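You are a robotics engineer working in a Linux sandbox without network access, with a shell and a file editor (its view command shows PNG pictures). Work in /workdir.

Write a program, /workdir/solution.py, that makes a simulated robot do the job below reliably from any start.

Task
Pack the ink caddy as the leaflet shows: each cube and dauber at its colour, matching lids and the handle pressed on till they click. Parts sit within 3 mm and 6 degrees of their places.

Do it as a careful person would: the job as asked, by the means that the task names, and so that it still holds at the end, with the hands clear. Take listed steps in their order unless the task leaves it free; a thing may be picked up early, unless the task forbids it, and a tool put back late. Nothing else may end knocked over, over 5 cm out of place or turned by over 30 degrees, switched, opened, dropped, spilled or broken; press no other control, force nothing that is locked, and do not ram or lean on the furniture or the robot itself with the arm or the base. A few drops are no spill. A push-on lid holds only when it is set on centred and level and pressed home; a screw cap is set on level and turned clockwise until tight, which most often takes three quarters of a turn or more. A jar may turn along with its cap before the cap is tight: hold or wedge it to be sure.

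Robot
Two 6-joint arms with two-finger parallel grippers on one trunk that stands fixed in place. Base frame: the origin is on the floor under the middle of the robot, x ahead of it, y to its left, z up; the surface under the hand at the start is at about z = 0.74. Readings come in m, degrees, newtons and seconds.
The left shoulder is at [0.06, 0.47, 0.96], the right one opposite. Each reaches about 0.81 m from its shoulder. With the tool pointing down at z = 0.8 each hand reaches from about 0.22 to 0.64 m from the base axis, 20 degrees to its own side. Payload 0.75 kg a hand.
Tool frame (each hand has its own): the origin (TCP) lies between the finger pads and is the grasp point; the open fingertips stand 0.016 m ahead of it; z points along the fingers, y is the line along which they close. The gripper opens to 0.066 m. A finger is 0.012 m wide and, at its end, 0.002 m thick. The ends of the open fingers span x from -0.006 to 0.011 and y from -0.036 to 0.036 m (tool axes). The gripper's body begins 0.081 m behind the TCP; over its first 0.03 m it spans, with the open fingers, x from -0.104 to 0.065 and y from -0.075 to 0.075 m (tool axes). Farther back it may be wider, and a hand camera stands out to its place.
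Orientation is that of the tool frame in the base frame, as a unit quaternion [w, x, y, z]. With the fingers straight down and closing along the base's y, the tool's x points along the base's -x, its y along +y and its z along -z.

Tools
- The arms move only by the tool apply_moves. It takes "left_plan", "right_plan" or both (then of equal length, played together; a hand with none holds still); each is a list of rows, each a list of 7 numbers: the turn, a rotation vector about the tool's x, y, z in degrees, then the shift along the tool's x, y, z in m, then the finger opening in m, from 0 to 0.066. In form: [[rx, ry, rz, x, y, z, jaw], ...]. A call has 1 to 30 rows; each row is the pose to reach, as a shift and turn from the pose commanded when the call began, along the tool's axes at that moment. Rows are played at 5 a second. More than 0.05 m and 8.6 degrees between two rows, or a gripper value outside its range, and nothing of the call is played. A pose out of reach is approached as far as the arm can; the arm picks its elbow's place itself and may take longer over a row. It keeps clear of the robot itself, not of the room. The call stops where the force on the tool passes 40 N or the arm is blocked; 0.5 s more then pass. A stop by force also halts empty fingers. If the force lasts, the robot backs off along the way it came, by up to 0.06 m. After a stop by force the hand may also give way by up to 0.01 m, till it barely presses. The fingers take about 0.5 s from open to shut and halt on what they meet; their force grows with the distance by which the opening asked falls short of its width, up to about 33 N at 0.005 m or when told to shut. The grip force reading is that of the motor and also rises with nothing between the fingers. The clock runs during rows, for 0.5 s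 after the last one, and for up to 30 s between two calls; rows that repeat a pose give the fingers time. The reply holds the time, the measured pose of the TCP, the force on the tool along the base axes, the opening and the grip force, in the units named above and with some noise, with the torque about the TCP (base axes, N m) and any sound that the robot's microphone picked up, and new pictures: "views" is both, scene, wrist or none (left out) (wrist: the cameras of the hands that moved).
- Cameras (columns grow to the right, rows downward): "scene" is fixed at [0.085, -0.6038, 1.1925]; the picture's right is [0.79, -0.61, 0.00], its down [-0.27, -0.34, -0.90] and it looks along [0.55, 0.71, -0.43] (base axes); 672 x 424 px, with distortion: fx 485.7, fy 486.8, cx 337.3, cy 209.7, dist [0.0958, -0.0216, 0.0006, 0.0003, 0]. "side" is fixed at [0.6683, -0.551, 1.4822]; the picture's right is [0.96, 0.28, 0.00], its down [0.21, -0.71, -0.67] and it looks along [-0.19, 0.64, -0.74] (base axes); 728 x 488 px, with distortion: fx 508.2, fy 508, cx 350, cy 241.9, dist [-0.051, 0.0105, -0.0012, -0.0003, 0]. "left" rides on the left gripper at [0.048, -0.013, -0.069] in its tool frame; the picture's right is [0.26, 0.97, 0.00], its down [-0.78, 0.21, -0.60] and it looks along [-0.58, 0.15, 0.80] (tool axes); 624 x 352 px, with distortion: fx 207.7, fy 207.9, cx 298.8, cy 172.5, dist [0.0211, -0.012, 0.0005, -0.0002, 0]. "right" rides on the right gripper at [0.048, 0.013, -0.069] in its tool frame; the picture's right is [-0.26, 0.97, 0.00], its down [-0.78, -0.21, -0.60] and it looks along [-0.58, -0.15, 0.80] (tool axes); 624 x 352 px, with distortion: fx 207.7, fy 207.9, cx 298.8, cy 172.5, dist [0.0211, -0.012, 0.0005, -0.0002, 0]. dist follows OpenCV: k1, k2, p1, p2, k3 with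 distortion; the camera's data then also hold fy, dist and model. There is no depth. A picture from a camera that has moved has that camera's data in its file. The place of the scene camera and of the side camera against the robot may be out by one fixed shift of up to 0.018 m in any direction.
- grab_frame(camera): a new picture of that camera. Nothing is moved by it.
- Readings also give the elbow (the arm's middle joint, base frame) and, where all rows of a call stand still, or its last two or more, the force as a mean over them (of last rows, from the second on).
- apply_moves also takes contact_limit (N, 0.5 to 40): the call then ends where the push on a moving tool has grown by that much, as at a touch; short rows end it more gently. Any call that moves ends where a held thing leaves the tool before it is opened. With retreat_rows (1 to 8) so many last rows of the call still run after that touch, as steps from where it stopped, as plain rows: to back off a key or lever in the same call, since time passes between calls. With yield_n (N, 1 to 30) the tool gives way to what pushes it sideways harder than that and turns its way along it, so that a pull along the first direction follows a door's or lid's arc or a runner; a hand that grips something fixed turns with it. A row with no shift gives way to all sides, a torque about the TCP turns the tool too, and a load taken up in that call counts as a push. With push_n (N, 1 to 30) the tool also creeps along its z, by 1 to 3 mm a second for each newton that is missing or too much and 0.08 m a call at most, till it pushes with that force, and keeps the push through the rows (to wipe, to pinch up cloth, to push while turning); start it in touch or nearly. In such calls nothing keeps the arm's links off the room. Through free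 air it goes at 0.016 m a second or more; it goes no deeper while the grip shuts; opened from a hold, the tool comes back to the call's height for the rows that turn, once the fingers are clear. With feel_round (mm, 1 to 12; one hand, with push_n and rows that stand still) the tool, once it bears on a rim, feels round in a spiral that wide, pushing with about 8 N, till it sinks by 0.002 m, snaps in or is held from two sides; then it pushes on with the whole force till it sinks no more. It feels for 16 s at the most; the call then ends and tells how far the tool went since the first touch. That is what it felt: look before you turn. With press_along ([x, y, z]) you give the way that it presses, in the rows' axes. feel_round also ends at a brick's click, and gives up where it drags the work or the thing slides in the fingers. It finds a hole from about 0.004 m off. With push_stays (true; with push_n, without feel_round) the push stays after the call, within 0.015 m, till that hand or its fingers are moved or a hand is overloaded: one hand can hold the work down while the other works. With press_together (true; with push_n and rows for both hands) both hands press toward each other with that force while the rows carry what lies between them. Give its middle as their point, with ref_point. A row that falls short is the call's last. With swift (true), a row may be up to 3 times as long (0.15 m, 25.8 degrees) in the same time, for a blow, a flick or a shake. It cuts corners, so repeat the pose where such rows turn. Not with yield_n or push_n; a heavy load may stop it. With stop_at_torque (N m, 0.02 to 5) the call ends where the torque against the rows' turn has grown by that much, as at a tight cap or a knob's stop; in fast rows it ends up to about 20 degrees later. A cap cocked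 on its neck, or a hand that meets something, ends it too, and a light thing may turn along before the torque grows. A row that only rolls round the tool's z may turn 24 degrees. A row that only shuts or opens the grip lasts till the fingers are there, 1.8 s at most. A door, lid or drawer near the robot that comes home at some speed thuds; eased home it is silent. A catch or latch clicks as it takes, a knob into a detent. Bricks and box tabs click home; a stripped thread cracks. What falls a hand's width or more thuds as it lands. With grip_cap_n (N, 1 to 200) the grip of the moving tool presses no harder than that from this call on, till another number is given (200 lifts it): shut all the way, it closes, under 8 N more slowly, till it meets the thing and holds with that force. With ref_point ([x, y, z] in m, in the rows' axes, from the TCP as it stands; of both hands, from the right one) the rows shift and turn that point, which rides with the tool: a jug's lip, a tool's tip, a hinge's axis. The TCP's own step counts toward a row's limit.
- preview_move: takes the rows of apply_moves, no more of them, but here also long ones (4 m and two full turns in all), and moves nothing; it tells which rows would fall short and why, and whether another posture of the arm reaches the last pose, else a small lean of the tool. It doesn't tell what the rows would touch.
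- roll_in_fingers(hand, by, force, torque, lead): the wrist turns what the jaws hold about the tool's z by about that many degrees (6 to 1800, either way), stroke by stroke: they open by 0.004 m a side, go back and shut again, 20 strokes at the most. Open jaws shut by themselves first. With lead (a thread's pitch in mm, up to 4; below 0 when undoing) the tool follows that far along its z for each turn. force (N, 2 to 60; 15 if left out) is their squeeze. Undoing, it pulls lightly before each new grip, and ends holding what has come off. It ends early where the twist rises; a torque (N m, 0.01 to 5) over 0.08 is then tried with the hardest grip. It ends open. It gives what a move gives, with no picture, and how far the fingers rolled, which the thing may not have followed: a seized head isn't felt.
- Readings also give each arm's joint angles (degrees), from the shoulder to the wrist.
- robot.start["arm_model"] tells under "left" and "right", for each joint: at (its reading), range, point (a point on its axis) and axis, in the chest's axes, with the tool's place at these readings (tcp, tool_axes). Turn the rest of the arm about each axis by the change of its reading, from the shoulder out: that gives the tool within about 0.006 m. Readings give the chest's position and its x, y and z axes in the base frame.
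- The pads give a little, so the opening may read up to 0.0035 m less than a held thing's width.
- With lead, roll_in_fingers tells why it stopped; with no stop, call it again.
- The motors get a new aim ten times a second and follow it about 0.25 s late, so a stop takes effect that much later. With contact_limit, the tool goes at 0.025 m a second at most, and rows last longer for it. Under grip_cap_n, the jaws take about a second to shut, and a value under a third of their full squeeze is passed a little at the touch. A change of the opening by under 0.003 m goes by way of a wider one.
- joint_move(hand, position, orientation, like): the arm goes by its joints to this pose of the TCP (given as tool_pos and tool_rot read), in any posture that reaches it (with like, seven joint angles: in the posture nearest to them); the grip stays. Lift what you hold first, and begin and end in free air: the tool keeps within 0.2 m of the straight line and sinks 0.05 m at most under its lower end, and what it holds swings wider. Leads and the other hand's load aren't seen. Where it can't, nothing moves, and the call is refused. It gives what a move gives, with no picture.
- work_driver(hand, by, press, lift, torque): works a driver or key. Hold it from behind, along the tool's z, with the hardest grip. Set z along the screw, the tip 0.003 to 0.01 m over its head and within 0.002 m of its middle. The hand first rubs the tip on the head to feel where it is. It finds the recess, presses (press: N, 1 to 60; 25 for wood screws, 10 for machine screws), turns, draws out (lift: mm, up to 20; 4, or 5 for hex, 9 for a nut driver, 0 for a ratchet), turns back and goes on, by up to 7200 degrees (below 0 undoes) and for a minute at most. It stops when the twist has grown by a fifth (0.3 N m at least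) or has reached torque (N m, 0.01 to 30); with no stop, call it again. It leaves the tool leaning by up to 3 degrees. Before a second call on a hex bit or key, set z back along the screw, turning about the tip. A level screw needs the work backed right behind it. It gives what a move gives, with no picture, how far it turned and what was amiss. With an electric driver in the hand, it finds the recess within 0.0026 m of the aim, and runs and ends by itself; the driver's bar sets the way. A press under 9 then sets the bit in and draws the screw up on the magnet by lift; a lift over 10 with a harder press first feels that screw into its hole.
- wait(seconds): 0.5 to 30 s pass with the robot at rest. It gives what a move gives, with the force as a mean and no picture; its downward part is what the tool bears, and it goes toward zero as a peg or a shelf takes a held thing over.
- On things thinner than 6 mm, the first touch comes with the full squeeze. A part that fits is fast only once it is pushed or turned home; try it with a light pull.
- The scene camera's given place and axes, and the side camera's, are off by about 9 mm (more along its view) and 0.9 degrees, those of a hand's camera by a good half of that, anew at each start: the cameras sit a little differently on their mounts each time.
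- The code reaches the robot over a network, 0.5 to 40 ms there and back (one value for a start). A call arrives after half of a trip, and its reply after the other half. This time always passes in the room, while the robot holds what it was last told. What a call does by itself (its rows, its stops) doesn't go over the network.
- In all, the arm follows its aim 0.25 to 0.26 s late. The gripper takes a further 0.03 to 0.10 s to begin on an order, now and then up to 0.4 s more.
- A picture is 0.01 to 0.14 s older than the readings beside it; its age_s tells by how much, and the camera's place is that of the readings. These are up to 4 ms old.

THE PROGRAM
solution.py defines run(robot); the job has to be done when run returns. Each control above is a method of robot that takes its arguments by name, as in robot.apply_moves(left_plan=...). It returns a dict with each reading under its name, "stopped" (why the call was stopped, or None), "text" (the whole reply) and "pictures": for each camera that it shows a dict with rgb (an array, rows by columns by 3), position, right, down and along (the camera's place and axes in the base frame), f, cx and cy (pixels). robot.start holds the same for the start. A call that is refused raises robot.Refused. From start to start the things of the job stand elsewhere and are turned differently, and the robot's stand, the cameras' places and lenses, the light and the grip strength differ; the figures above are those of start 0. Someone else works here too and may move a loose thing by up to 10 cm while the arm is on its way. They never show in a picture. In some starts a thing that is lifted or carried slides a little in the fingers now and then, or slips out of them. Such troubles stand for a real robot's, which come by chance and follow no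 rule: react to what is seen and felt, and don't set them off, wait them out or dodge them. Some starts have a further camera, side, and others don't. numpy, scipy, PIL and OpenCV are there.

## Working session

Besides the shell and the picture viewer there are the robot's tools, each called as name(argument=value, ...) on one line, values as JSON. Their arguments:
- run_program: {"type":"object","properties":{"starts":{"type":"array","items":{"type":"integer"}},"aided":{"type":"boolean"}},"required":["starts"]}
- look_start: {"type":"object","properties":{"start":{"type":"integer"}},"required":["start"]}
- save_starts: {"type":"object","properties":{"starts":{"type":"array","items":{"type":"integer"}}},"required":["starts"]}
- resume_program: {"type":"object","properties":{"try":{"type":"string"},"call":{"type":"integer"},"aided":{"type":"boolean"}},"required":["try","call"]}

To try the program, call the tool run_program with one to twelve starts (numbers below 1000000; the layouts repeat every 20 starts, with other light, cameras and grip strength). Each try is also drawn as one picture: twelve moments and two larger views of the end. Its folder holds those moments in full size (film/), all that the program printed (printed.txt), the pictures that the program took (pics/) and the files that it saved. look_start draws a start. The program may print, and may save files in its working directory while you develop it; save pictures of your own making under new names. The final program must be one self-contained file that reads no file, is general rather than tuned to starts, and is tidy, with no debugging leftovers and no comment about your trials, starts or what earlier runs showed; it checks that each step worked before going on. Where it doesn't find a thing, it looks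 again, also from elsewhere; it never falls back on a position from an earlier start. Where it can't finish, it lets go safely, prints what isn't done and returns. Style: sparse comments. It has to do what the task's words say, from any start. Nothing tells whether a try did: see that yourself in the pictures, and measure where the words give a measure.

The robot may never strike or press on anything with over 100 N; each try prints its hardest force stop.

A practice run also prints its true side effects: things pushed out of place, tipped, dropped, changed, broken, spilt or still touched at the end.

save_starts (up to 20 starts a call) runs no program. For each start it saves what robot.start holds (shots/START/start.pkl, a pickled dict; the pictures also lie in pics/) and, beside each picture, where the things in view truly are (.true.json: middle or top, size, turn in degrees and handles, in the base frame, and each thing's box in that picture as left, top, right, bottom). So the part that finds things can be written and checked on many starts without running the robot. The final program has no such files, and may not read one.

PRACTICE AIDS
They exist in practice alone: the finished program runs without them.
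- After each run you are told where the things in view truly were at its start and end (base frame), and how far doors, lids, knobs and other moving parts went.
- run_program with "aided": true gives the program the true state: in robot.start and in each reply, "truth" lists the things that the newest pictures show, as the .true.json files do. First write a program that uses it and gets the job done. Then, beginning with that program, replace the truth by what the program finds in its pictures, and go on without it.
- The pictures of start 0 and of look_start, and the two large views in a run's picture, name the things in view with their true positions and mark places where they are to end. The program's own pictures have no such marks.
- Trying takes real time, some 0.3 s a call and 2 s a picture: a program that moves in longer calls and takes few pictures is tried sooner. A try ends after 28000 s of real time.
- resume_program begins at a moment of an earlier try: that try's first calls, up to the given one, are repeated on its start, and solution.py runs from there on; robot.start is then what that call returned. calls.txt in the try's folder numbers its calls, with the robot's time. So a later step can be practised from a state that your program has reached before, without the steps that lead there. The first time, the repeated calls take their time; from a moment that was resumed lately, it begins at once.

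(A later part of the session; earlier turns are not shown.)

run_program(starts=[20,21,22,23,24,25,26,27,28,29,30,31], aided=true)

```text
start 20: the program ran to its end; ended at 328 s after 134 calls; force stops 0; side effects: none; picture: runs/034_start20/film.png
truly, at the start (base frame, m): weighted ink caddy middle [0.518, 0.055, 0.756], turned -90.0 degrees; red ink cube middle [0.41, 0.31, 0.755], turned 129.0 degrees; red dauber middle [0.763, 0.341, 0.764], turned -71.0 degrees; orange ink cube middle [0.523, 0.383, 0.759], turned -88.0 degrees; orange dauber middle [0.59, 0.272, 0.773], turned -88.0 degrees; yellow ink cube middle [0.454, 0.207, 0.759], turned -1.0 degrees; yellow dauber middle [0.588, 0.352, 0.773], turned -88.0 degrees; green ink cube middle [0.493, 0.267, 0.759], turned -20.0 degrees; green dauber middle [0.643, 0.207, 0.753], turned 134.0 degrees; blue ink cube middle [0.524, 0.33, 0.759], turned -88.0 degrees; blue dauber middle [0.604, 0.505, 0.764], turned 123.0 degrees; purple ink cube middle [0.407, 0.457, 0.756], turned 43.0 degrees; purple dauber middle [0.639, 0.35, 0.748], turned -84.0 degrees; red lid middle [0.515, -0.271, 0.754], turned 75.0 degrees; orange lid middle [0.428, -0.295, 0.752], turned -80.0 degrees; yellow lid middle [0.578, -0.082, 0.752], turned -153.0 degrees
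truly, at the end (base frame, m): weighted ink caddy middle [0.33, 0.023, 0.756], turned -87.0 degrees; red ink cube middle [0.41, 0.31, 0.755], turned 129.0 degrees; orange ink cube middle [0.523, 0.383, 0.759], turned -88.0 degrees; orange dauber middle [0.59, 0.272, 0.773], turned -88.0 degrees; yellow ink cube middle [0.454, 0.207, 0.759], turned -1.0 degrees; yellow dauber middle [0.588, 0.352, 0.773], turned -88.0 degrees; green ink cube middle [0.493, 0.267, 0.759], turned -20.0 degrees; green dauber middle [0.643, 0.207, 0.753], turned 134.0 degrees; blue ink cube middle [0.524, 0.33, 0.759], turned -88.0 degrees; blue dauber middle [0.604, 0.505, 0.764], turned 123.0 degrees; purple ink cube middle [0.407, 0.457, 0.756], turned 43.0 degrees; purple dauber middle [0.639, 0.35, 0.748], turned -84.0 degrees; red lid middle [0.515, -0.271, 0.754], turned 75.0 degrees; orange lid middle [0.428, -0.295, 0.752], turned -80.0 degrees; yellow lid middle [0.578, -0.082, 0.752], turned -153.0 degrees; green lid middle [0.447, -0.109, 0.754], turned -78.0 degrees
handle, the right arm was stopped: injected drop
The caddy is packed.

start 21: the program ran to its end; ended at 364 s after 146 calls; force stops 0; side effects: none; picture: runs/034_start21/film.png
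truly, at the start (base frame, m): weighted ink caddy middle [0.544, 0.035, 0.756], turned 175.0 degrees; red ink cube middle [0.468, 0.312, 0.759], turned -90.0 degrees; red dauber middle [0.607, 0.466, 0.748], turned 1.0 degrees; orange ink cube middle [0.531, 0.416, 0.759], turned 114.0 degrees; orange dauber middle [0.596, 0.252, 0.773], turned -90.0 degrees; yellow ink cube middle [0.504, 0.176, 0.757], turned -166.0 degrees; yellow dauber middle [0.596, 0.332, 0.773], turned -90.0 degrees; green ink cube middle [0.532, 0.24, 0.759], turned -90.0 degrees; green dauber middle [0.651, 0.28, 0.764], turned 127.0 degrees; blue ink cube middle [0.529, 0.3, 0.759], turned -103.0 degrees; blue dauber middle [0.691, 0.37, 0.764], turned 116.0 degrees; purple ink cube middle [0.423, 0.42, 0.756], turned 17.0 degrees; purple dauber middle [0.73, 0.312, 0.764], turned -131.0 degrees; red lid middle [0.557, -0.31, 0.754], turned -94.0 degrees; orange lid middle [0.28, -0.251, 0.745], turned 109.0 degrees; yellow lid middle [0.571, -0.137, 0.754], turned -23.0 degrees
truly, at the end (base frame, m): weighted ink caddy middle [0.333, 0.012, 0.756], turned -170.0 degrees; red ink cube middle [0.468, 0.312, 0.759], turned -90.0 degrees; red dauber middle [0.607, 0.466, 0.748], turned 1.0 degrees; orange ink cube middle [0.531, 0.416, 0.759], turned 114.0 degrees; orange dauber middle [0.596, 0.252, 0.773], turned -90.0 degrees; yellow ink cube middle [0.504, 0.176, 0.757], turned -166.0 degrees; yellow dauber middle [0.596, 0.332, 0.773], turned -90.0 degrees; green ink cube middle [0.532, 0.24, 0.759], turned -90.0 degrees; green dauber middle [0.651, 0.28, 0.764], turned 127.0 degrees; blue ink cube middle [0.529, 0.3, 0.759], turned -103.0 degrees; blue dauber middle [0.691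, 0.37, 0.764], turned 116.0 degrees; purple ink cube middle [0.423, 0.42, 0.756], turned 17.0 degrees; purple dauber middle [0.73, 0.312, 0.764], turned -131.0 degrees; red lid middle [0.557, -0.31, 0.754], turned -94.0 degrees; orange lid middle [0.28, -0.251, 0.745], turned 109.0 degrees; yellow lid middle [0.555, -0.131, 0.754], turned 1.0 degrees
handle, it has slipped out of the fingers
The caddy is packed.

start 22: the program ran to its end; ended at 324 s after 137 calls; force stops 0; side effects: none; picture: runs/034_start22/film.png
truly, at the start (base frame, m): weighted ink caddy middle [0.519, 0.04, 0.756], turned -86.0 degrees; red ink cube middle [0.442, 0.333, 0.759], turned 67.0 degrees; red dauber middle [0.657, 0.409, 0.764], turned 117.0 degrees; orange ink cube middle [0.499, 0.436, 0.759], turned 75.0 degrees; orange dauber middle [0.584, 0.176, 0.748], turned 180.0 degrees; yellow ink cube middle [0.426, 0.256, 0.756], turned -179.0 degrees; yellow dauber middle [0.572, 0.358, 0.773], turned 10.0 degrees; green ink cube middle [0.534, 0.258, 0.759], turned -90.0 degrees; green dauber middle [0.62, 0.207, 0.773], turned 100.0 degrees; blue ink cube middle [0.526, 0.359, 0.759], turned -74.0 degrees; blue dauber middle [0.598, 0.43, 0.773], turned -90.0 degrees; purple ink cube middle [0.416, 0.439, 0.754], turned -81.0 degrees; purple dauber middle [0.598, 0.31, 0.773], turned -90.0 degrees; red lid middle [0.546, -0.305, 0.754], turned -88.0 degrees; orange lid middle [0.45, -0.355, 0.753], turned 147.0 degrees; yellow lid middle [0.559, -0.127, 0.754], turned 40.0 degrees
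truly, at the end (base frame, m): weighted ink caddy middle [0.33, 0.003, 0.756], turned -85.0 degrees; red ink cube middle [0.442, 0.333, 0.759], turned 67.0 degrees; red dauber middle [0.657, 0.409, 0.764], turned 117.0 degrees; orange ink cube middle [0.499, 0.436, 0.759], turned 75.0 degrees; orange dauber middle [0.584, 0.176, 0.748], turned 180.0 degrees; yellow ink cube middle [0.426, 0.256, 0.756], turned -179.0 degrees; yellow dauber middle [0.572, 0.358, 0.773], turned 10.0 degrees; green ink cube middle [0.534, 0.258, 0.759], turned -90.0 degrees; green dauber middle [0.62, 0.207, 0.773], turned 100.0 degrees; blue ink cube middle [0.526, 0.359, 0.759], turned -74.0 degrees; blue dauber middle [0.598, 0.43, 0.773], turned -90.0 degrees; purple ink cube middle [0.416, 0.439, 0.754], turned -81.0 degrees; purple dauber middle [0.598, 0.31, 0.773], turned -90.0 degrees; red lid middle [0.545, -0.305, 0.754], turned -88.0 degrees; orange lid middle [0.45, -0.355, 0.753], turned 146.0 degrees; yellow lid middle [0.559, -0.127, 0.754], turned 40.0 degrees
handle, the right arm was stopped: injected drop
handle, it has slipped out of the fingers
The caddy is packed.

start 23: the program ran to its end; ended at 328 s after 137 calls; force stops 0; side effects: none; picture: runs/034_start23/film.png
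truly, at the start (base frame, m): weighted ink caddy middle [0.498, 0.048, 0.756], turned 171.0 degrees; red ink cube middle [0.412, 0.304, 0.75], turned 0.0 degrees; red dauber middle [0.598, 0.39, 0.773], turned -90.0 degrees; orange ink cube middle [0.553, 0.411, 0.759], turned -19.0 degrees; orange dauber middle [0.645, 0.211, 0.764], turned -17.0 degrees; yellow ink cube middle [0.41, 0.235, 0.75], turned -36.0 degrees; yellow dauber middle [0.659, 0.292, 0.764], turned 58.0 degrees; green ink cube middle [0.517, 0.222, 0.759], turned -104.0 degrees; green dauber middle [0.647, 0.254, 0.764], turned -5.0 degrees; blue ink cube middle [0.497, 0.347, 0.759], turned -46.0 degrees; blue dauber middle [0.653, 0.444, 0.748], turned -93.0 degrees; purple ink cube middle [0.411, 0.389, 0.75], turned -159.0 degrees; purple dauber middle [0.569, 0.324, 0.773], turned 124.0 degrees; red lid middle [0.534, -0.292, 0.754], turned -90.0 degrees; orange lid middle [0.49, -0.354, 0.753], turned -35.0 degrees; yellow lid middle [0.549, -0.128, 0.754], turned 139.0 degrees
truly, at the end (base frame, m): weighted ink caddy middle [0.332, 0.026, 0.756], turned 173.0 degrees; red ink cube middle [0.412, 0.304, 0.75], turned 0.0 degrees; red dauber middle [0.598, 0.39, 0.773], turned -90.0 degrees; orange ink cube middle [0.553, 0.411, 0.759], turned -19.0 degrees; orange dauber middle [0.645, 0.211, 0.764], turned -17.0 degrees; yellow ink cube middle [0.41, 0.235, 0.75], turned -36.0 degrees; yellow dauber middle [0.659, 0.292, 0.764], turned 58.0 degrees; green ink cube middle [0.517, 0.222, 0.759], turned -104.0 degrees; green dauber middle [0.647, 0.254, 0.764], turned -5.0 degrees; blue ink cube middle [0.497, 0.347, 0.759], turned -46.0 degrees; blue dauber middle [0.653, 0.444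, 0.748], turned -93.0 degrees; purple ink cube middle [0.411, 0.389, 0.75], turned -159.0 degrees; purple dauber middle [0.569, 0.324, 0.773], turned 124.0 degrees; red lid middle [0.534, -0.292, 0.754], turned -90.0 degrees; orange lid middle [0.49, -0.354, 0.753], turned -35.0 degrees; yellow lid middle [0.549, -0.128, 0.754], turned 139.0 degrees
handle, it has slipped out of the fingers
The caddy is packed.

start 24: the program ran to its end; ended at 374 s after 156 calls; force stops 0; side effects: none; picture: runs/034_start24/film.png
truly, at the start (base frame, m): weighted ink caddy middle [0.539, 0.049, 0.756], turned 164.0 degrees; red ink cube middle [0.463, 0.306, 0.759], turned -101.0 degrees; red dauber middle [0.598, 0.39, 0.773], turned -90.0 degrees; orange ink cube middle [0.515, 0.457, 0.759], turned -65.0 degrees; orange dauber middle [0.598, 0.27, 0.773], turned -90.0 degrees; yellow ink cube middle [0.406, 0.201, 0.75], turned 38.0 degrees; yellow dauber middle [0.651, 0.379, 0.764], turned -168.0 degrees; green ink cube middle [0.521, 0.276, 0.759], turned -155.0 degrees; green dauber middle [0.646, 0.228, 0.764], turned -46.0 degrees; blue ink cube middle [0.534, 0.33, 0.759], turned -90.0 degrees; blue dauber middle [0.571, 0.486, 0.748], turned -1.0 degrees; purple ink cube middle [0.416, 0.411, 0.755], turned 39.0 degrees; purple dauber middle [0.651, 0.282, 0.764], turned 164.0 degrees; red lid middle [0.548, -0.349, 0.754], turned -94.0 degrees; orange lid middle [0.406, -0.323, 0.745], turned -96.0 degrees; yellow lid middle [0.572, -0.202, 0.754], turned -154.0 degrees
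truly, at the end (base frame, m): weighted ink caddy middle [0.341, 0.003, 0.756], turned 173.0 degrees; red ink cube middle [0.463, 0.306, 0.759], turned -101.0 degrees; red dauber middle [0.598, 0.39, 0.773], turned -90.0 degrees; orange ink cube middle [0.515, 0.457, 0.759], turned -65.0 degrees; orange dauber middle [0.598, 0.27, 0.773], turned -90.0 degrees; yellow ink cube middle [0.406, 0.201, 0.75], turned 38.0 degrees; yellow dauber middle [0.651, 0.379, 0.764], turned -168.0 degrees; green ink cube middle [0.521, 0.276, 0.759], turned -155.0 degrees; green dauber middle [0.646, 0.228, 0.764], turned -46.0 degrees; blue ink cube middle [0.534, 0.33, 0.759], turned -90.0 degrees; blue dauber middle [0.571, 0.486, 0.748], turned -1.0 degrees; purple ink cube middle [0.416, 0.411, 0.755], turned 39.0 degrees; purple dauber middle [0.651, 0.282, 0.764], turned 164.0 degrees; red lid middle [0.548, -0.349, 0.754], turned -94.0 degrees; orange lid middle [0.406, -0.323, 0.745], turned -96.0 degrees; yellow lid middle [0.572, -0.202, 0.754], turned -154.0 degrees
handle, it has slipped out of the fingers
The caddy is packed.

start 25: the program ran to its end; ended at 260 s after 103 calls; force stops 0; side effects: none; picture: runs/034_start25/film.png
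truly, at the start (base frame, m): weighted ink caddy middle [0.507, 0.002, 0.756], turned -89.0 degrees; red ink cube middle [0.473, 0.256, 0.759], turned -20.0 degrees; red dauber middle [0.598, 0.34, 0.773], turned -90.0 degrees; orange ink cube middle [0.544, 0.341, 0.759], turned -47.0 degrees; orange dauber middle [0.621, 0.136, 0.764], turned -150.0 degrees; yellow ink cube middle [0.362, 0.175, 0.75], turned 138.0 degrees; yellow dauber middle [0.598, 0.3, 0.773], turned -90.0 degrees; green ink cube middle [0.509, 0.154, 0.759], turned 70.0 degrees; green dauber middle [0.575, 0.153, 0.773], turned 57.0 degrees; blue ink cube middle [0.534, 0.28, 0.759], turned -90.0 degrees; blue dauber middle [0.564, 0.406, 0.773], turned -28.0 degrees; purple ink cube middle [0.419, 0.357, 0.755], turned -167.0 degrees; purple dauber middle [0.65, 0.227, 0.748], turned -91.0 degrees; red lid middle [0.536, -0.338, 0.754], turned -96.0 degrees; orange lid middle [0.385, -0.327, 0.745], turned 26.0 degrees; yellow lid middle [0.55, -0.148, 0.754], turned 88.0 degrees
truly, at the end (base frame, m): weighted ink caddy middle [0.338, 0.004, 0.756], turned -88.0 degrees; red ink cube middle [0.473, 0.256, 0.759], turned -20.0 degrees; red dauber middle [0.598, 0.34, 0.773], turned -90.0 degrees; orange ink cube middle [0.544, 0.341, 0.759], turned -47.0 degrees; orange dauber middle [0.621, 0.136, 0.764], turned -150.0 degrees; yellow ink cube middle [0.362, 0.175, 0.75], turned 138.0 degrees; yellow dauber middle [0.598, 0.3, 0.773], turned -90.0 degrees; green ink cube middle [0.509, 0.154, 0.759], turned 70.0 degrees; green dauber middle [0.575, 0.153, 0.773], turned 57.0 degrees; blue ink cube middle [0.534, 0.28, 0.759], turned -90.0 degrees; blue dauber middle [0.564, 0.406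, 0.773], turned -28.0 degrees; purple ink cube middle [0.419, 0.357, 0.755], turned -167.0 degrees; purple dauber middle [0.65, 0.227, 0.748], turned -91.0 degrees; red lid middle [0.536, -0.338, 0.754], turned -96.0 degrees; orange lid middle [0.385, -0.327, 0.745], turned 26.0 degrees; yellow lid middle [0.55, -0.148, 0.754], turned 88.0 degrees
The caddy is packed.

start 26: the program ran to its end; ended at 334 s after 139 calls; force stops 0; side effects: none; picture: runs/034_start26/film.png
truly, at the start (base frame, m): weighted ink caddy middle [0.51, -0.006, 0.756], turned 16.0 degrees; red ink cube middle [0.47, 0.28, 0.759], turned -90.0 degrees; red dauber middle [0.654, 0.356, 0.764], turned -16.0 degrees; orange ink cube middle [0.561, 0.385, 0.759], turned -106.0 degrees; orange dauber middle [0.598, 0.22, 0.773], turned -90.0 degrees; yellow ink cube middle [0.436, 0.228, 0.759], turned 141.0 degrees; yellow dauber middle [0.598, 0.3, 0.773], turned -90.0 degrees; green ink cube middle [0.534, 0.208, 0.759], turned -90.0 degrees; green dauber middle [0.65, 0.163, 0.764], turned -1.0 degrees; blue ink cube middle [0.534, 0.28, 0.759], turned -90.0 degrees; blue dauber middle [0.659, 0.495, 0.764], turned -32.0 degrees; purple ink cube middle [0.451, 0.419, 0.756], turned -48.0 degrees; purple dauber middle [0.656, 0.306, 0.764], turned 123.0 degrees; red lid middle [0.552, -0.388, 0.754], turned -140.0 degrees; orange lid middle [0.47, -0.366, 0.754], turned 87.0 degrees; yellow lid middle [0.551, -0.206, 0.754], turned -92.0 degrees
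truly, at the end (base frame, m): weighted ink caddy middle [0.334, -0.005, 0.756], turned 14.0 degrees; red ink cube middle [0.47, 0.28, 0.759], turned -90.0 degrees; red dauber middle [0.654, 0.356, 0.764], turned -16.0 degrees; orange ink cube middle [0.561, 0.385, 0.759], turned -106.0 degrees; orange dauber middle [0.598, 0.22, 0.773], turned -90.0 degrees; yellow ink cube middle [0.436, 0.228, 0.759], turned 141.0 degrees; yellow dauber middle [0.598, 0.3, 0.773], turned -90.0 degrees; green ink cube middle [0.534, 0.208, 0.759], turned -90.0 degrees; green dauber middle [0.65, 0.163, 0.764], turned -1.0 degrees; blue ink cube middle [0.534, 0.28, 0.759], turned -90.0 degrees; blue dauber middle [0.659, 0.495, 0.764], turned -32.0 degrees; purple ink cube middle [0.451, 0.419, 0.756], turned -48.0 degrees; purple dauber middle [0.656, 0.306, 0.764], turned 123.0 degrees; red lid middle [0.552, -0.388, 0.754], turned -140.0 degrees; orange lid middle [0.47, -0.366, 0.754], turned 87.0 degrees; yellow lid middle [0.551, -0.206, 0.754], turned -92.0 degrees
handle, the right arm was stopped: injected drop
The caddy is packed.

start 27: the program ran to its end; ended at 362 s after 144 calls; force stops 0; side effects: none; picture: runs/034_start27/film.png
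truly, at the start (base frame, m): weighted ink caddy middle [0.531, 0.058, 0.756], turned 85.0 degrees; red ink cube middle [0.405, 0.346, 0.75], turned 150.0 degrees; red dauber middle [0.65, 0.374, 0.748], turned -90.0 degrees; orange ink cube middle [0.533, 0.45, 0.759], turned 82.0 degrees; orange dauber middle [0.563, 0.267, 0.773], turned 122.0 degrees; yellow ink cube middle [0.402, 0.253, 0.75], turned 115.0 degrees; yellow dauber middle [0.647, 0.3, 0.764], turned 159.0 degrees; green ink cube middle [0.506, 0.211, 0.759], turned 1.0 degrees; green dauber middle [0.655, 0.234, 0.748], turned 96.0 degrees; blue ink cube middle [0.534, 0.33, 0.759], turned -90.0 degrees; blue dauber middle [0.599, 0.483, 0.764], turned -125.0 degrees; purple ink cube middle [0.472, 0.432, 0.759], turned -62.0 degrees; purple dauber middle [0.598, 0.31, 0.773], turned -90.0 degrees; red lid middle [0.491, -0.389, 0.745], turned 145.0 degrees; orange lid middle [0.424, -0.314, 0.751], turned 147.0 degrees; yellow lid middle [0.543, -0.144, 0.754], turned -92.0 degrees
truly, at the end (base frame, m): weighted ink caddy middle [0.331, 0.024, 0.756], turned 91.0 degrees; red ink cube middle [0.405, 0.346, 0.75], turned 150.0 degrees; red dauber middle [0.65, 0.374, 0.748], turned -90.0 degrees; orange ink cube middle [0.533, 0.45, 0.759], turned 82.0 degrees; orange dauber middle [0.563, 0.267, 0.773], turned 122.0 degrees; yellow ink cube middle [0.402, 0.253, 0.75], turned 115.0 degrees; yellow dauber middle [0.647, 0.3, 0.764], turned 159.0 degrees; green ink cube middle [0.506, 0.211, 0.759], turned 1.0 degrees; green dauber middle [0.655, 0.234, 0.748], turned 96.0 degrees; blue ink cube middle [0.534, 0.33, 0.759], turned -90.0 degrees; blue dauber middle [0.599, 0.483, 0.764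], turned -125.0 degrees; purple ink cube middle [0.472, 0.432, 0.759], turned -62.0 degrees; purple dauber middle [0.598, 0.31, 0.773], turned -90.0 degrees; red lid middle [0.491, -0.389, 0.745], turned 145.0 degrees; orange lid middle [0.424, -0.314, 0.751], turned 147.0 degrees; yellow lid middle [0.543, -0.144, 0.754], turned -92.0 degrees
handle, the caddy is not where it was
handle, the right arm was stopped: injected drop
The caddy is packed.

start 28: the program ran to its end; ended at 1080 s after 331 calls; force stops 0; side effects: none; picture: runs/034_start28/film.png
truly, at the start (base frame, m): weighted ink caddy middle [0.486, 0.037, 0.756], turned 5.0 degrees; red ink cube middle [0.417, 0.304, 0.756], turned 76.0 degrees; red dauber middle [0.717, 0.387, 0.764], turned 136.0 degrees; orange ink cube middle [0.523, 0.391, 0.759], turned -89.0 degrees; orange dauber middle [0.59, 0.261, 0.773], turned -89.0 degrees; yellow ink cube middle [0.415, 0.227, 0.755], turned -4.0 degrees; yellow dauber middle [0.654, 0.353, 0.764], turned -54.0 degrees; green ink cube middle [0.484, 0.177, 0.756], turned -144.0 degrees; green dauber middle [0.644, 0.21, 0.748], turned -89.0 degrees; blue ink cube middle [0.536, 0.294, 0.759], turned 62.0 degrees; blue dauber middle [0.703, 0.315, 0.764], turned -3.0 degrees; purple ink cube middle [0.439, 0.362, 0.759], turned 113.0 degrees; purple dauber middle [0.59, 0.301, 0.773], turned -89.0 degrees; red lid middle [0.586, -0.311, 0.754], turned 8.0 degrees; orange lid middle [0.508, -0.327, 0.754], turned 47.0 degrees; yellow lid middle [0.518, -0.13, 0.754], turned 3.0 degrees
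truly, at the end (base frame, m): weighted ink caddy middle [0.333, 0.0, 0.756], turned 4.0 degrees; red ink cube middle [0.417, 0.304, 0.756], turned 76.0 degrees; red dauber middle [0.717, 0.387, 0.764], turned 136.0 degrees; orange ink cube middle [0.523, 0.391, 0.759], turned -89.0 degrees; orange dauber middle [0.59, 0.261, 0.773], turned -89.0 degrees; yellow ink cube middle [0.415, 0.227, 0.755], turned -4.0 degrees; yellow dauber middle [0.654, 0.353, 0.764], turned -54.0 degrees; green ink cube middle [0.484, 0.177, 0.756], turned -144.0 degrees; green dauber middle [0.644, 0.21, 0.748], turned -89.0 degrees; blue ink cube middle [0.536, 0.294, 0.759], turned 62.0 degrees; blue dauber middle [0.703, 0.315, 0.764], turned -3.0 degrees; purple ink cube middle [0.439, 0.362, 0.759], turned 113.0 degrees; purple dauber middle [0.59, 0.301, 0.773], turned -89.0 degrees; red lid middle [0.586, -0.311, 0.754], turned 8.0 degrees; orange lid middle [0.508, -0.327, 0.754], turned 47.0 degrees; yellow lid middle [0.519, -0.13, 0.754], turned 4.0 degrees
handle, it has slipped out of the fingers
handle, it has slipped out of the fingers
handle, things are not as they were last seen
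handle, things are not as they were last seen
^^^^^^^^^^^^^^
  File "solution.py", line 2021, in attempt
    action(*arguments)
    ~~~~~~^^^^^^^^^^^^
  File "solution.py", line 2169, in outer
    result = inner(*a, **k)
  File "solution.py", line 1981, in advance
    self.search(part)
    ~~~~~~~~~~~^^^^^^
  File "solution.py", line 2169, in outer
    result = inner(*a, **k)
  File "solution.py", line 1747, in search
    view = self.behold(spot + self.random.uniform(-0.02, 0.02, 2), 0.15 + part.height / 2, swerve)
  File "solution.py", line 1661, in behold
    return arm.look()
           ~~~~~~~~^^
  File "solution.py", line 2169, in outer
    result = inner(*a, **k)
  File "solution.py", line 1181, in look
    view = self.picture()
  File "solution.py", line 1176, in picture
    reply = self.robot.grab_frame(camera=self.hand)
  File "solution.py", line 2097, in call
    raise RuntimeError("dev cut-off")
RuntimeError: dev cut-off

start 29: the program ran to its end; ended at 293 s after 119 calls; force stops 0; side effects: none; picture: runs/034_start29/film.png
truly, at the start (base frame, m): weighted ink caddy middle [0.513, 0.035, 0.756], turned -88.0 degrees; red ink cube middle [0.349, 0.342, 0.75], turned 2.0 degrees; red dauber middle [0.598, 0.39, 0.773], turned -90.0 degrees; orange ink cube middle [0.55, 0.443, 0.759], turned 2.0 degrees; orange dauber middle [0.595, 0.185, 0.764], turned 75.0 degrees; yellow ink cube middle [0.408, 0.229, 0.75], turned -19.0 degrees; yellow dauber middle [0.598, 0.35, 0.773], turned -90.0 degrees; green ink cube middle [0.534, 0.258, 0.759], turned -90.0 degrees; green dauber middle [0.598, 0.23, 0.773], turned -90.0 degrees; blue ink cube middle [0.534, 0.342, 0.759], turned -21.0 degrees; blue dauber middle [0.659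, 0.327, 0.764], turned -82.0 degrees; purple ink cube middle [0.488, 0.428, 0.759], turned 40.0 degrees; purple dauber middle [0.62, 0.291, 0.773], turned 80.0 degrees; red lid middle [0.554, -0.355, 0.753], turned 148.0 degrees; orange lid middle [0.282, -0.194, 0.745], turned -157.0 degrees; yellow lid middle [0.554, -0.132, 0.754], turned 109.0 degrees
truly, at the end (base frame, m): weighted ink caddy middle [0.332, 0.037, 0.756], turned -87.0 degrees; red ink cube middle [0.349, 0.342, 0.75], turned 2.0 degrees; red dauber middle [0.598, 0.39, 0.773], turned -90.0 degrees; orange ink cube middle [0.55, 0.443, 0.759], turned 2.0 degrees; orange dauber middle [0.595, 0.185, 0.764], turned 75.0 degrees; yellow ink cube middle [0.408, 0.229, 0.75], turned -19.0 degrees; yellow dauber middle [0.598, 0.35, 0.773], turned -90.0 degrees; green ink cube middle [0.534, 0.258, 0.759], turned -90.0 degrees; green dauber middle [0.598, 0.23, 0.773], turned -90.0 degrees; blue ink cube middle [0.534, 0.342, 0.759], turned -21.0 degrees; blue dauber middle [0.659, 0.327, 0.764], turned -82.0 degrees; purple ink cube middle [0.488, 0.428, 0.759], turned 40.0 degrees; purple dauber middle [0.62, 0.291, 0.773], turned 80.0 degrees; red lid middle [0.554, -0.355, 0.753], turned 148.0 degrees; orange lid middle [0.282, -0.194, 0.745], turned -157.0 degrees; yellow lid middle [0.554, -0.132, 0.754], turned 109.0 degrees
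The caddy is packed.

start 30: the program ran to its end; ended at 353 s after 135 calls; force stops 0; side effects: none; picture: runs/034_start30/film.png
truly, at the start (base frame, m): weighted ink caddy middle [0.485, 0.001, 0.756], turned 114.0 degrees; red ink cube middle [0.436, 0.289, 0.759], turned -15.0 degrees; red dauber middle [0.563, 0.399, 0.773], turned -155.0 degrees; orange ink cube middle [0.509, 0.376, 0.759], turned -141.0 degrees; orange dauber middle [0.654, 0.186, 0.764], turned 7.0 degrees; yellow ink cube middle [0.401, 0.2, 0.75], turned -17.0 degrees; yellow dauber middle [0.598, 0.3, 0.773], turned -90.0 degrees; green ink cube middle [0.516, 0.167, 0.759], turned 2.0 degrees; green dauber middle [0.598, 0.18, 0.773], turned -90.0 degrees; blue ink cube middle [0.545, 0.259, 0.759], turned -27.0 degrees; blue dauber middle [0.651, 0.397, 0.764], turned 130.0 degrees; purple ink cube middle [0.428, 0.417, 0.756], turned -158.0 degrees; purple dauber middle [0.651, 0.252, 0.748], turned 91.0 degrees; red lid middle [0.498, -0.462, 0.745], turned 69.0 degrees; orange lid middle [0.42, -0.374, 0.751], turned -45.0 degrees; yellow lid middle [0.534, -0.198, 0.754], turned -90.0 degrees
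truly, at the end (base frame, m): weighted ink caddy middle [0.328, -0.008, 0.756], turned 110.0 degrees; red ink cube middle [0.436, 0.289, 0.759], turned -15.0 degrees; red dauber middle [0.563, 0.399, 0.773], turned -155.0 degrees; orange ink cube middle [0.509, 0.376, 0.759], turned -141.0 degrees; orange dauber middle [0.654, 0.186, 0.764], turned 7.0 degrees; yellow ink cube middle [0.401, 0.2, 0.75], turned -17.0 degrees; yellow dauber middle [0.598, 0.3, 0.773], turned -90.0 degrees; green ink cube middle [0.516, 0.167, 0.759], turned 2.0 degrees; green dauber middle [0.598, 0.18, 0.773], turned -90.0 degrees; blue ink cube middle [0.545, 0.259, 0.759], turned -27.0 degrees; blue dauber middle [0.651, 0.397, 0.764], turned 130.0 degrees; purple ink cube middle [0.428, 0.417, 0.756], turned -158.0 degrees; purple dauber middle [0.651, 0.252, 0.748], turned 91.0 degrees; red lid middle [0.498, -0.462, 0.745], turned 69.0 degrees; orange lid middle [0.42, -0.374, 0.751], turned -45.0 degrees; yellow lid middle [0.534, -0.198, 0.754], turned -90.0 degrees
handle, it has slipped out of the fingers
The caddy is packed.

start 31: the program ran to its end; ended at 257 s after 100 calls; force stops 0; side effects: none; picture: runs/034_start31/film.png
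truly, at the start (base frame, m): weighted ink caddy middle [0.486, 0.059, 0.756], turned 16.0 degrees; red ink cube middle [0.47, 0.33, 0.759], turned -90.0 degrees; red dauber middle [0.653, 0.439, 0.748], turned 91.0 degrees; orange ink cube middle [0.545, 0.392, 0.759], turned 34.0 degrees; orange dauber middle [0.651, 0.292, 0.748], turned -89.0 degrees; yellow ink cube middle [0.413, 0.243, 0.75], turned -166.0 degrees; yellow dauber middle [0.708, 0.338, 0.764], turned -116.0 degrees; green ink cube middle [0.497, 0.208, 0.759], turned 103.0 degrees; green dauber middle [0.644, 0.194, 0.764], turned 135.0 degrees; blue ink cube middle [0.553, 0.313, 0.759], turned -163.0 degrees; blue dauber middle [0.644, 0.377, 0.764], turned 164.0 degrees; purple ink cube middle [0.427, 0.391, 0.756], turned -103.0 degrees; purple dauber middle [0.598, 0.31, 0.773], turned -90.0 degrees; red lid middle [0.529, -0.273, 0.754], turned -65.0 degrees; orange lid middle [0.388, -0.235, 0.745], turned 82.0 degrees; yellow lid middle [0.531, -0.083, 0.752], turned 77.0 degrees
truly, at the end (base frame, m): weighted ink caddy middle [0.332, 0.017, 0.756], turned 13.0 degrees; red ink cube middle [0.47, 0.33, 0.759], turned -90.0 degrees; red dauber middle [0.653, 0.439, 0.748], turned 91.0 degrees; orange ink cube middle [0.545, 0.392, 0.759], turned 34.0 degrees; orange dauber middle [0.651, 0.292, 0.748], turned -89.0 degrees; yellow ink cube middle [0.413, 0.243, 0.75], turned -166.0 degrees; yellow dauber middle [0.708, 0.338, 0.764], turned -116.0 degrees; green ink cube middle [0.497, 0.208, 0.759], turned 103.0 degrees; green dauber middle [0.644, 0.194, 0.764], turned 135.0 degrees; blue ink cube middle [0.553, 0.313, 0.759], turned -163.0 degrees; blue dauber middle [0.644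, 0.377, 0.764], turned 164.0 degrees; purple ink cube middle [0.427, 0.391, 0.756], turned -103.0 degrees; purple dauber middle [0.598, 0.31, 0.773], turned -90.0 degrees; red lid middle [0.529, -0.273, 0.754], turned -65.0 degrees; orange lid middle [0.388, -0.235, 0.745], turned 82.0 degrees; yellow lid middle [0.531, -0.083, 0.752], turned 77.0 degrees
The caddy is packed.
```

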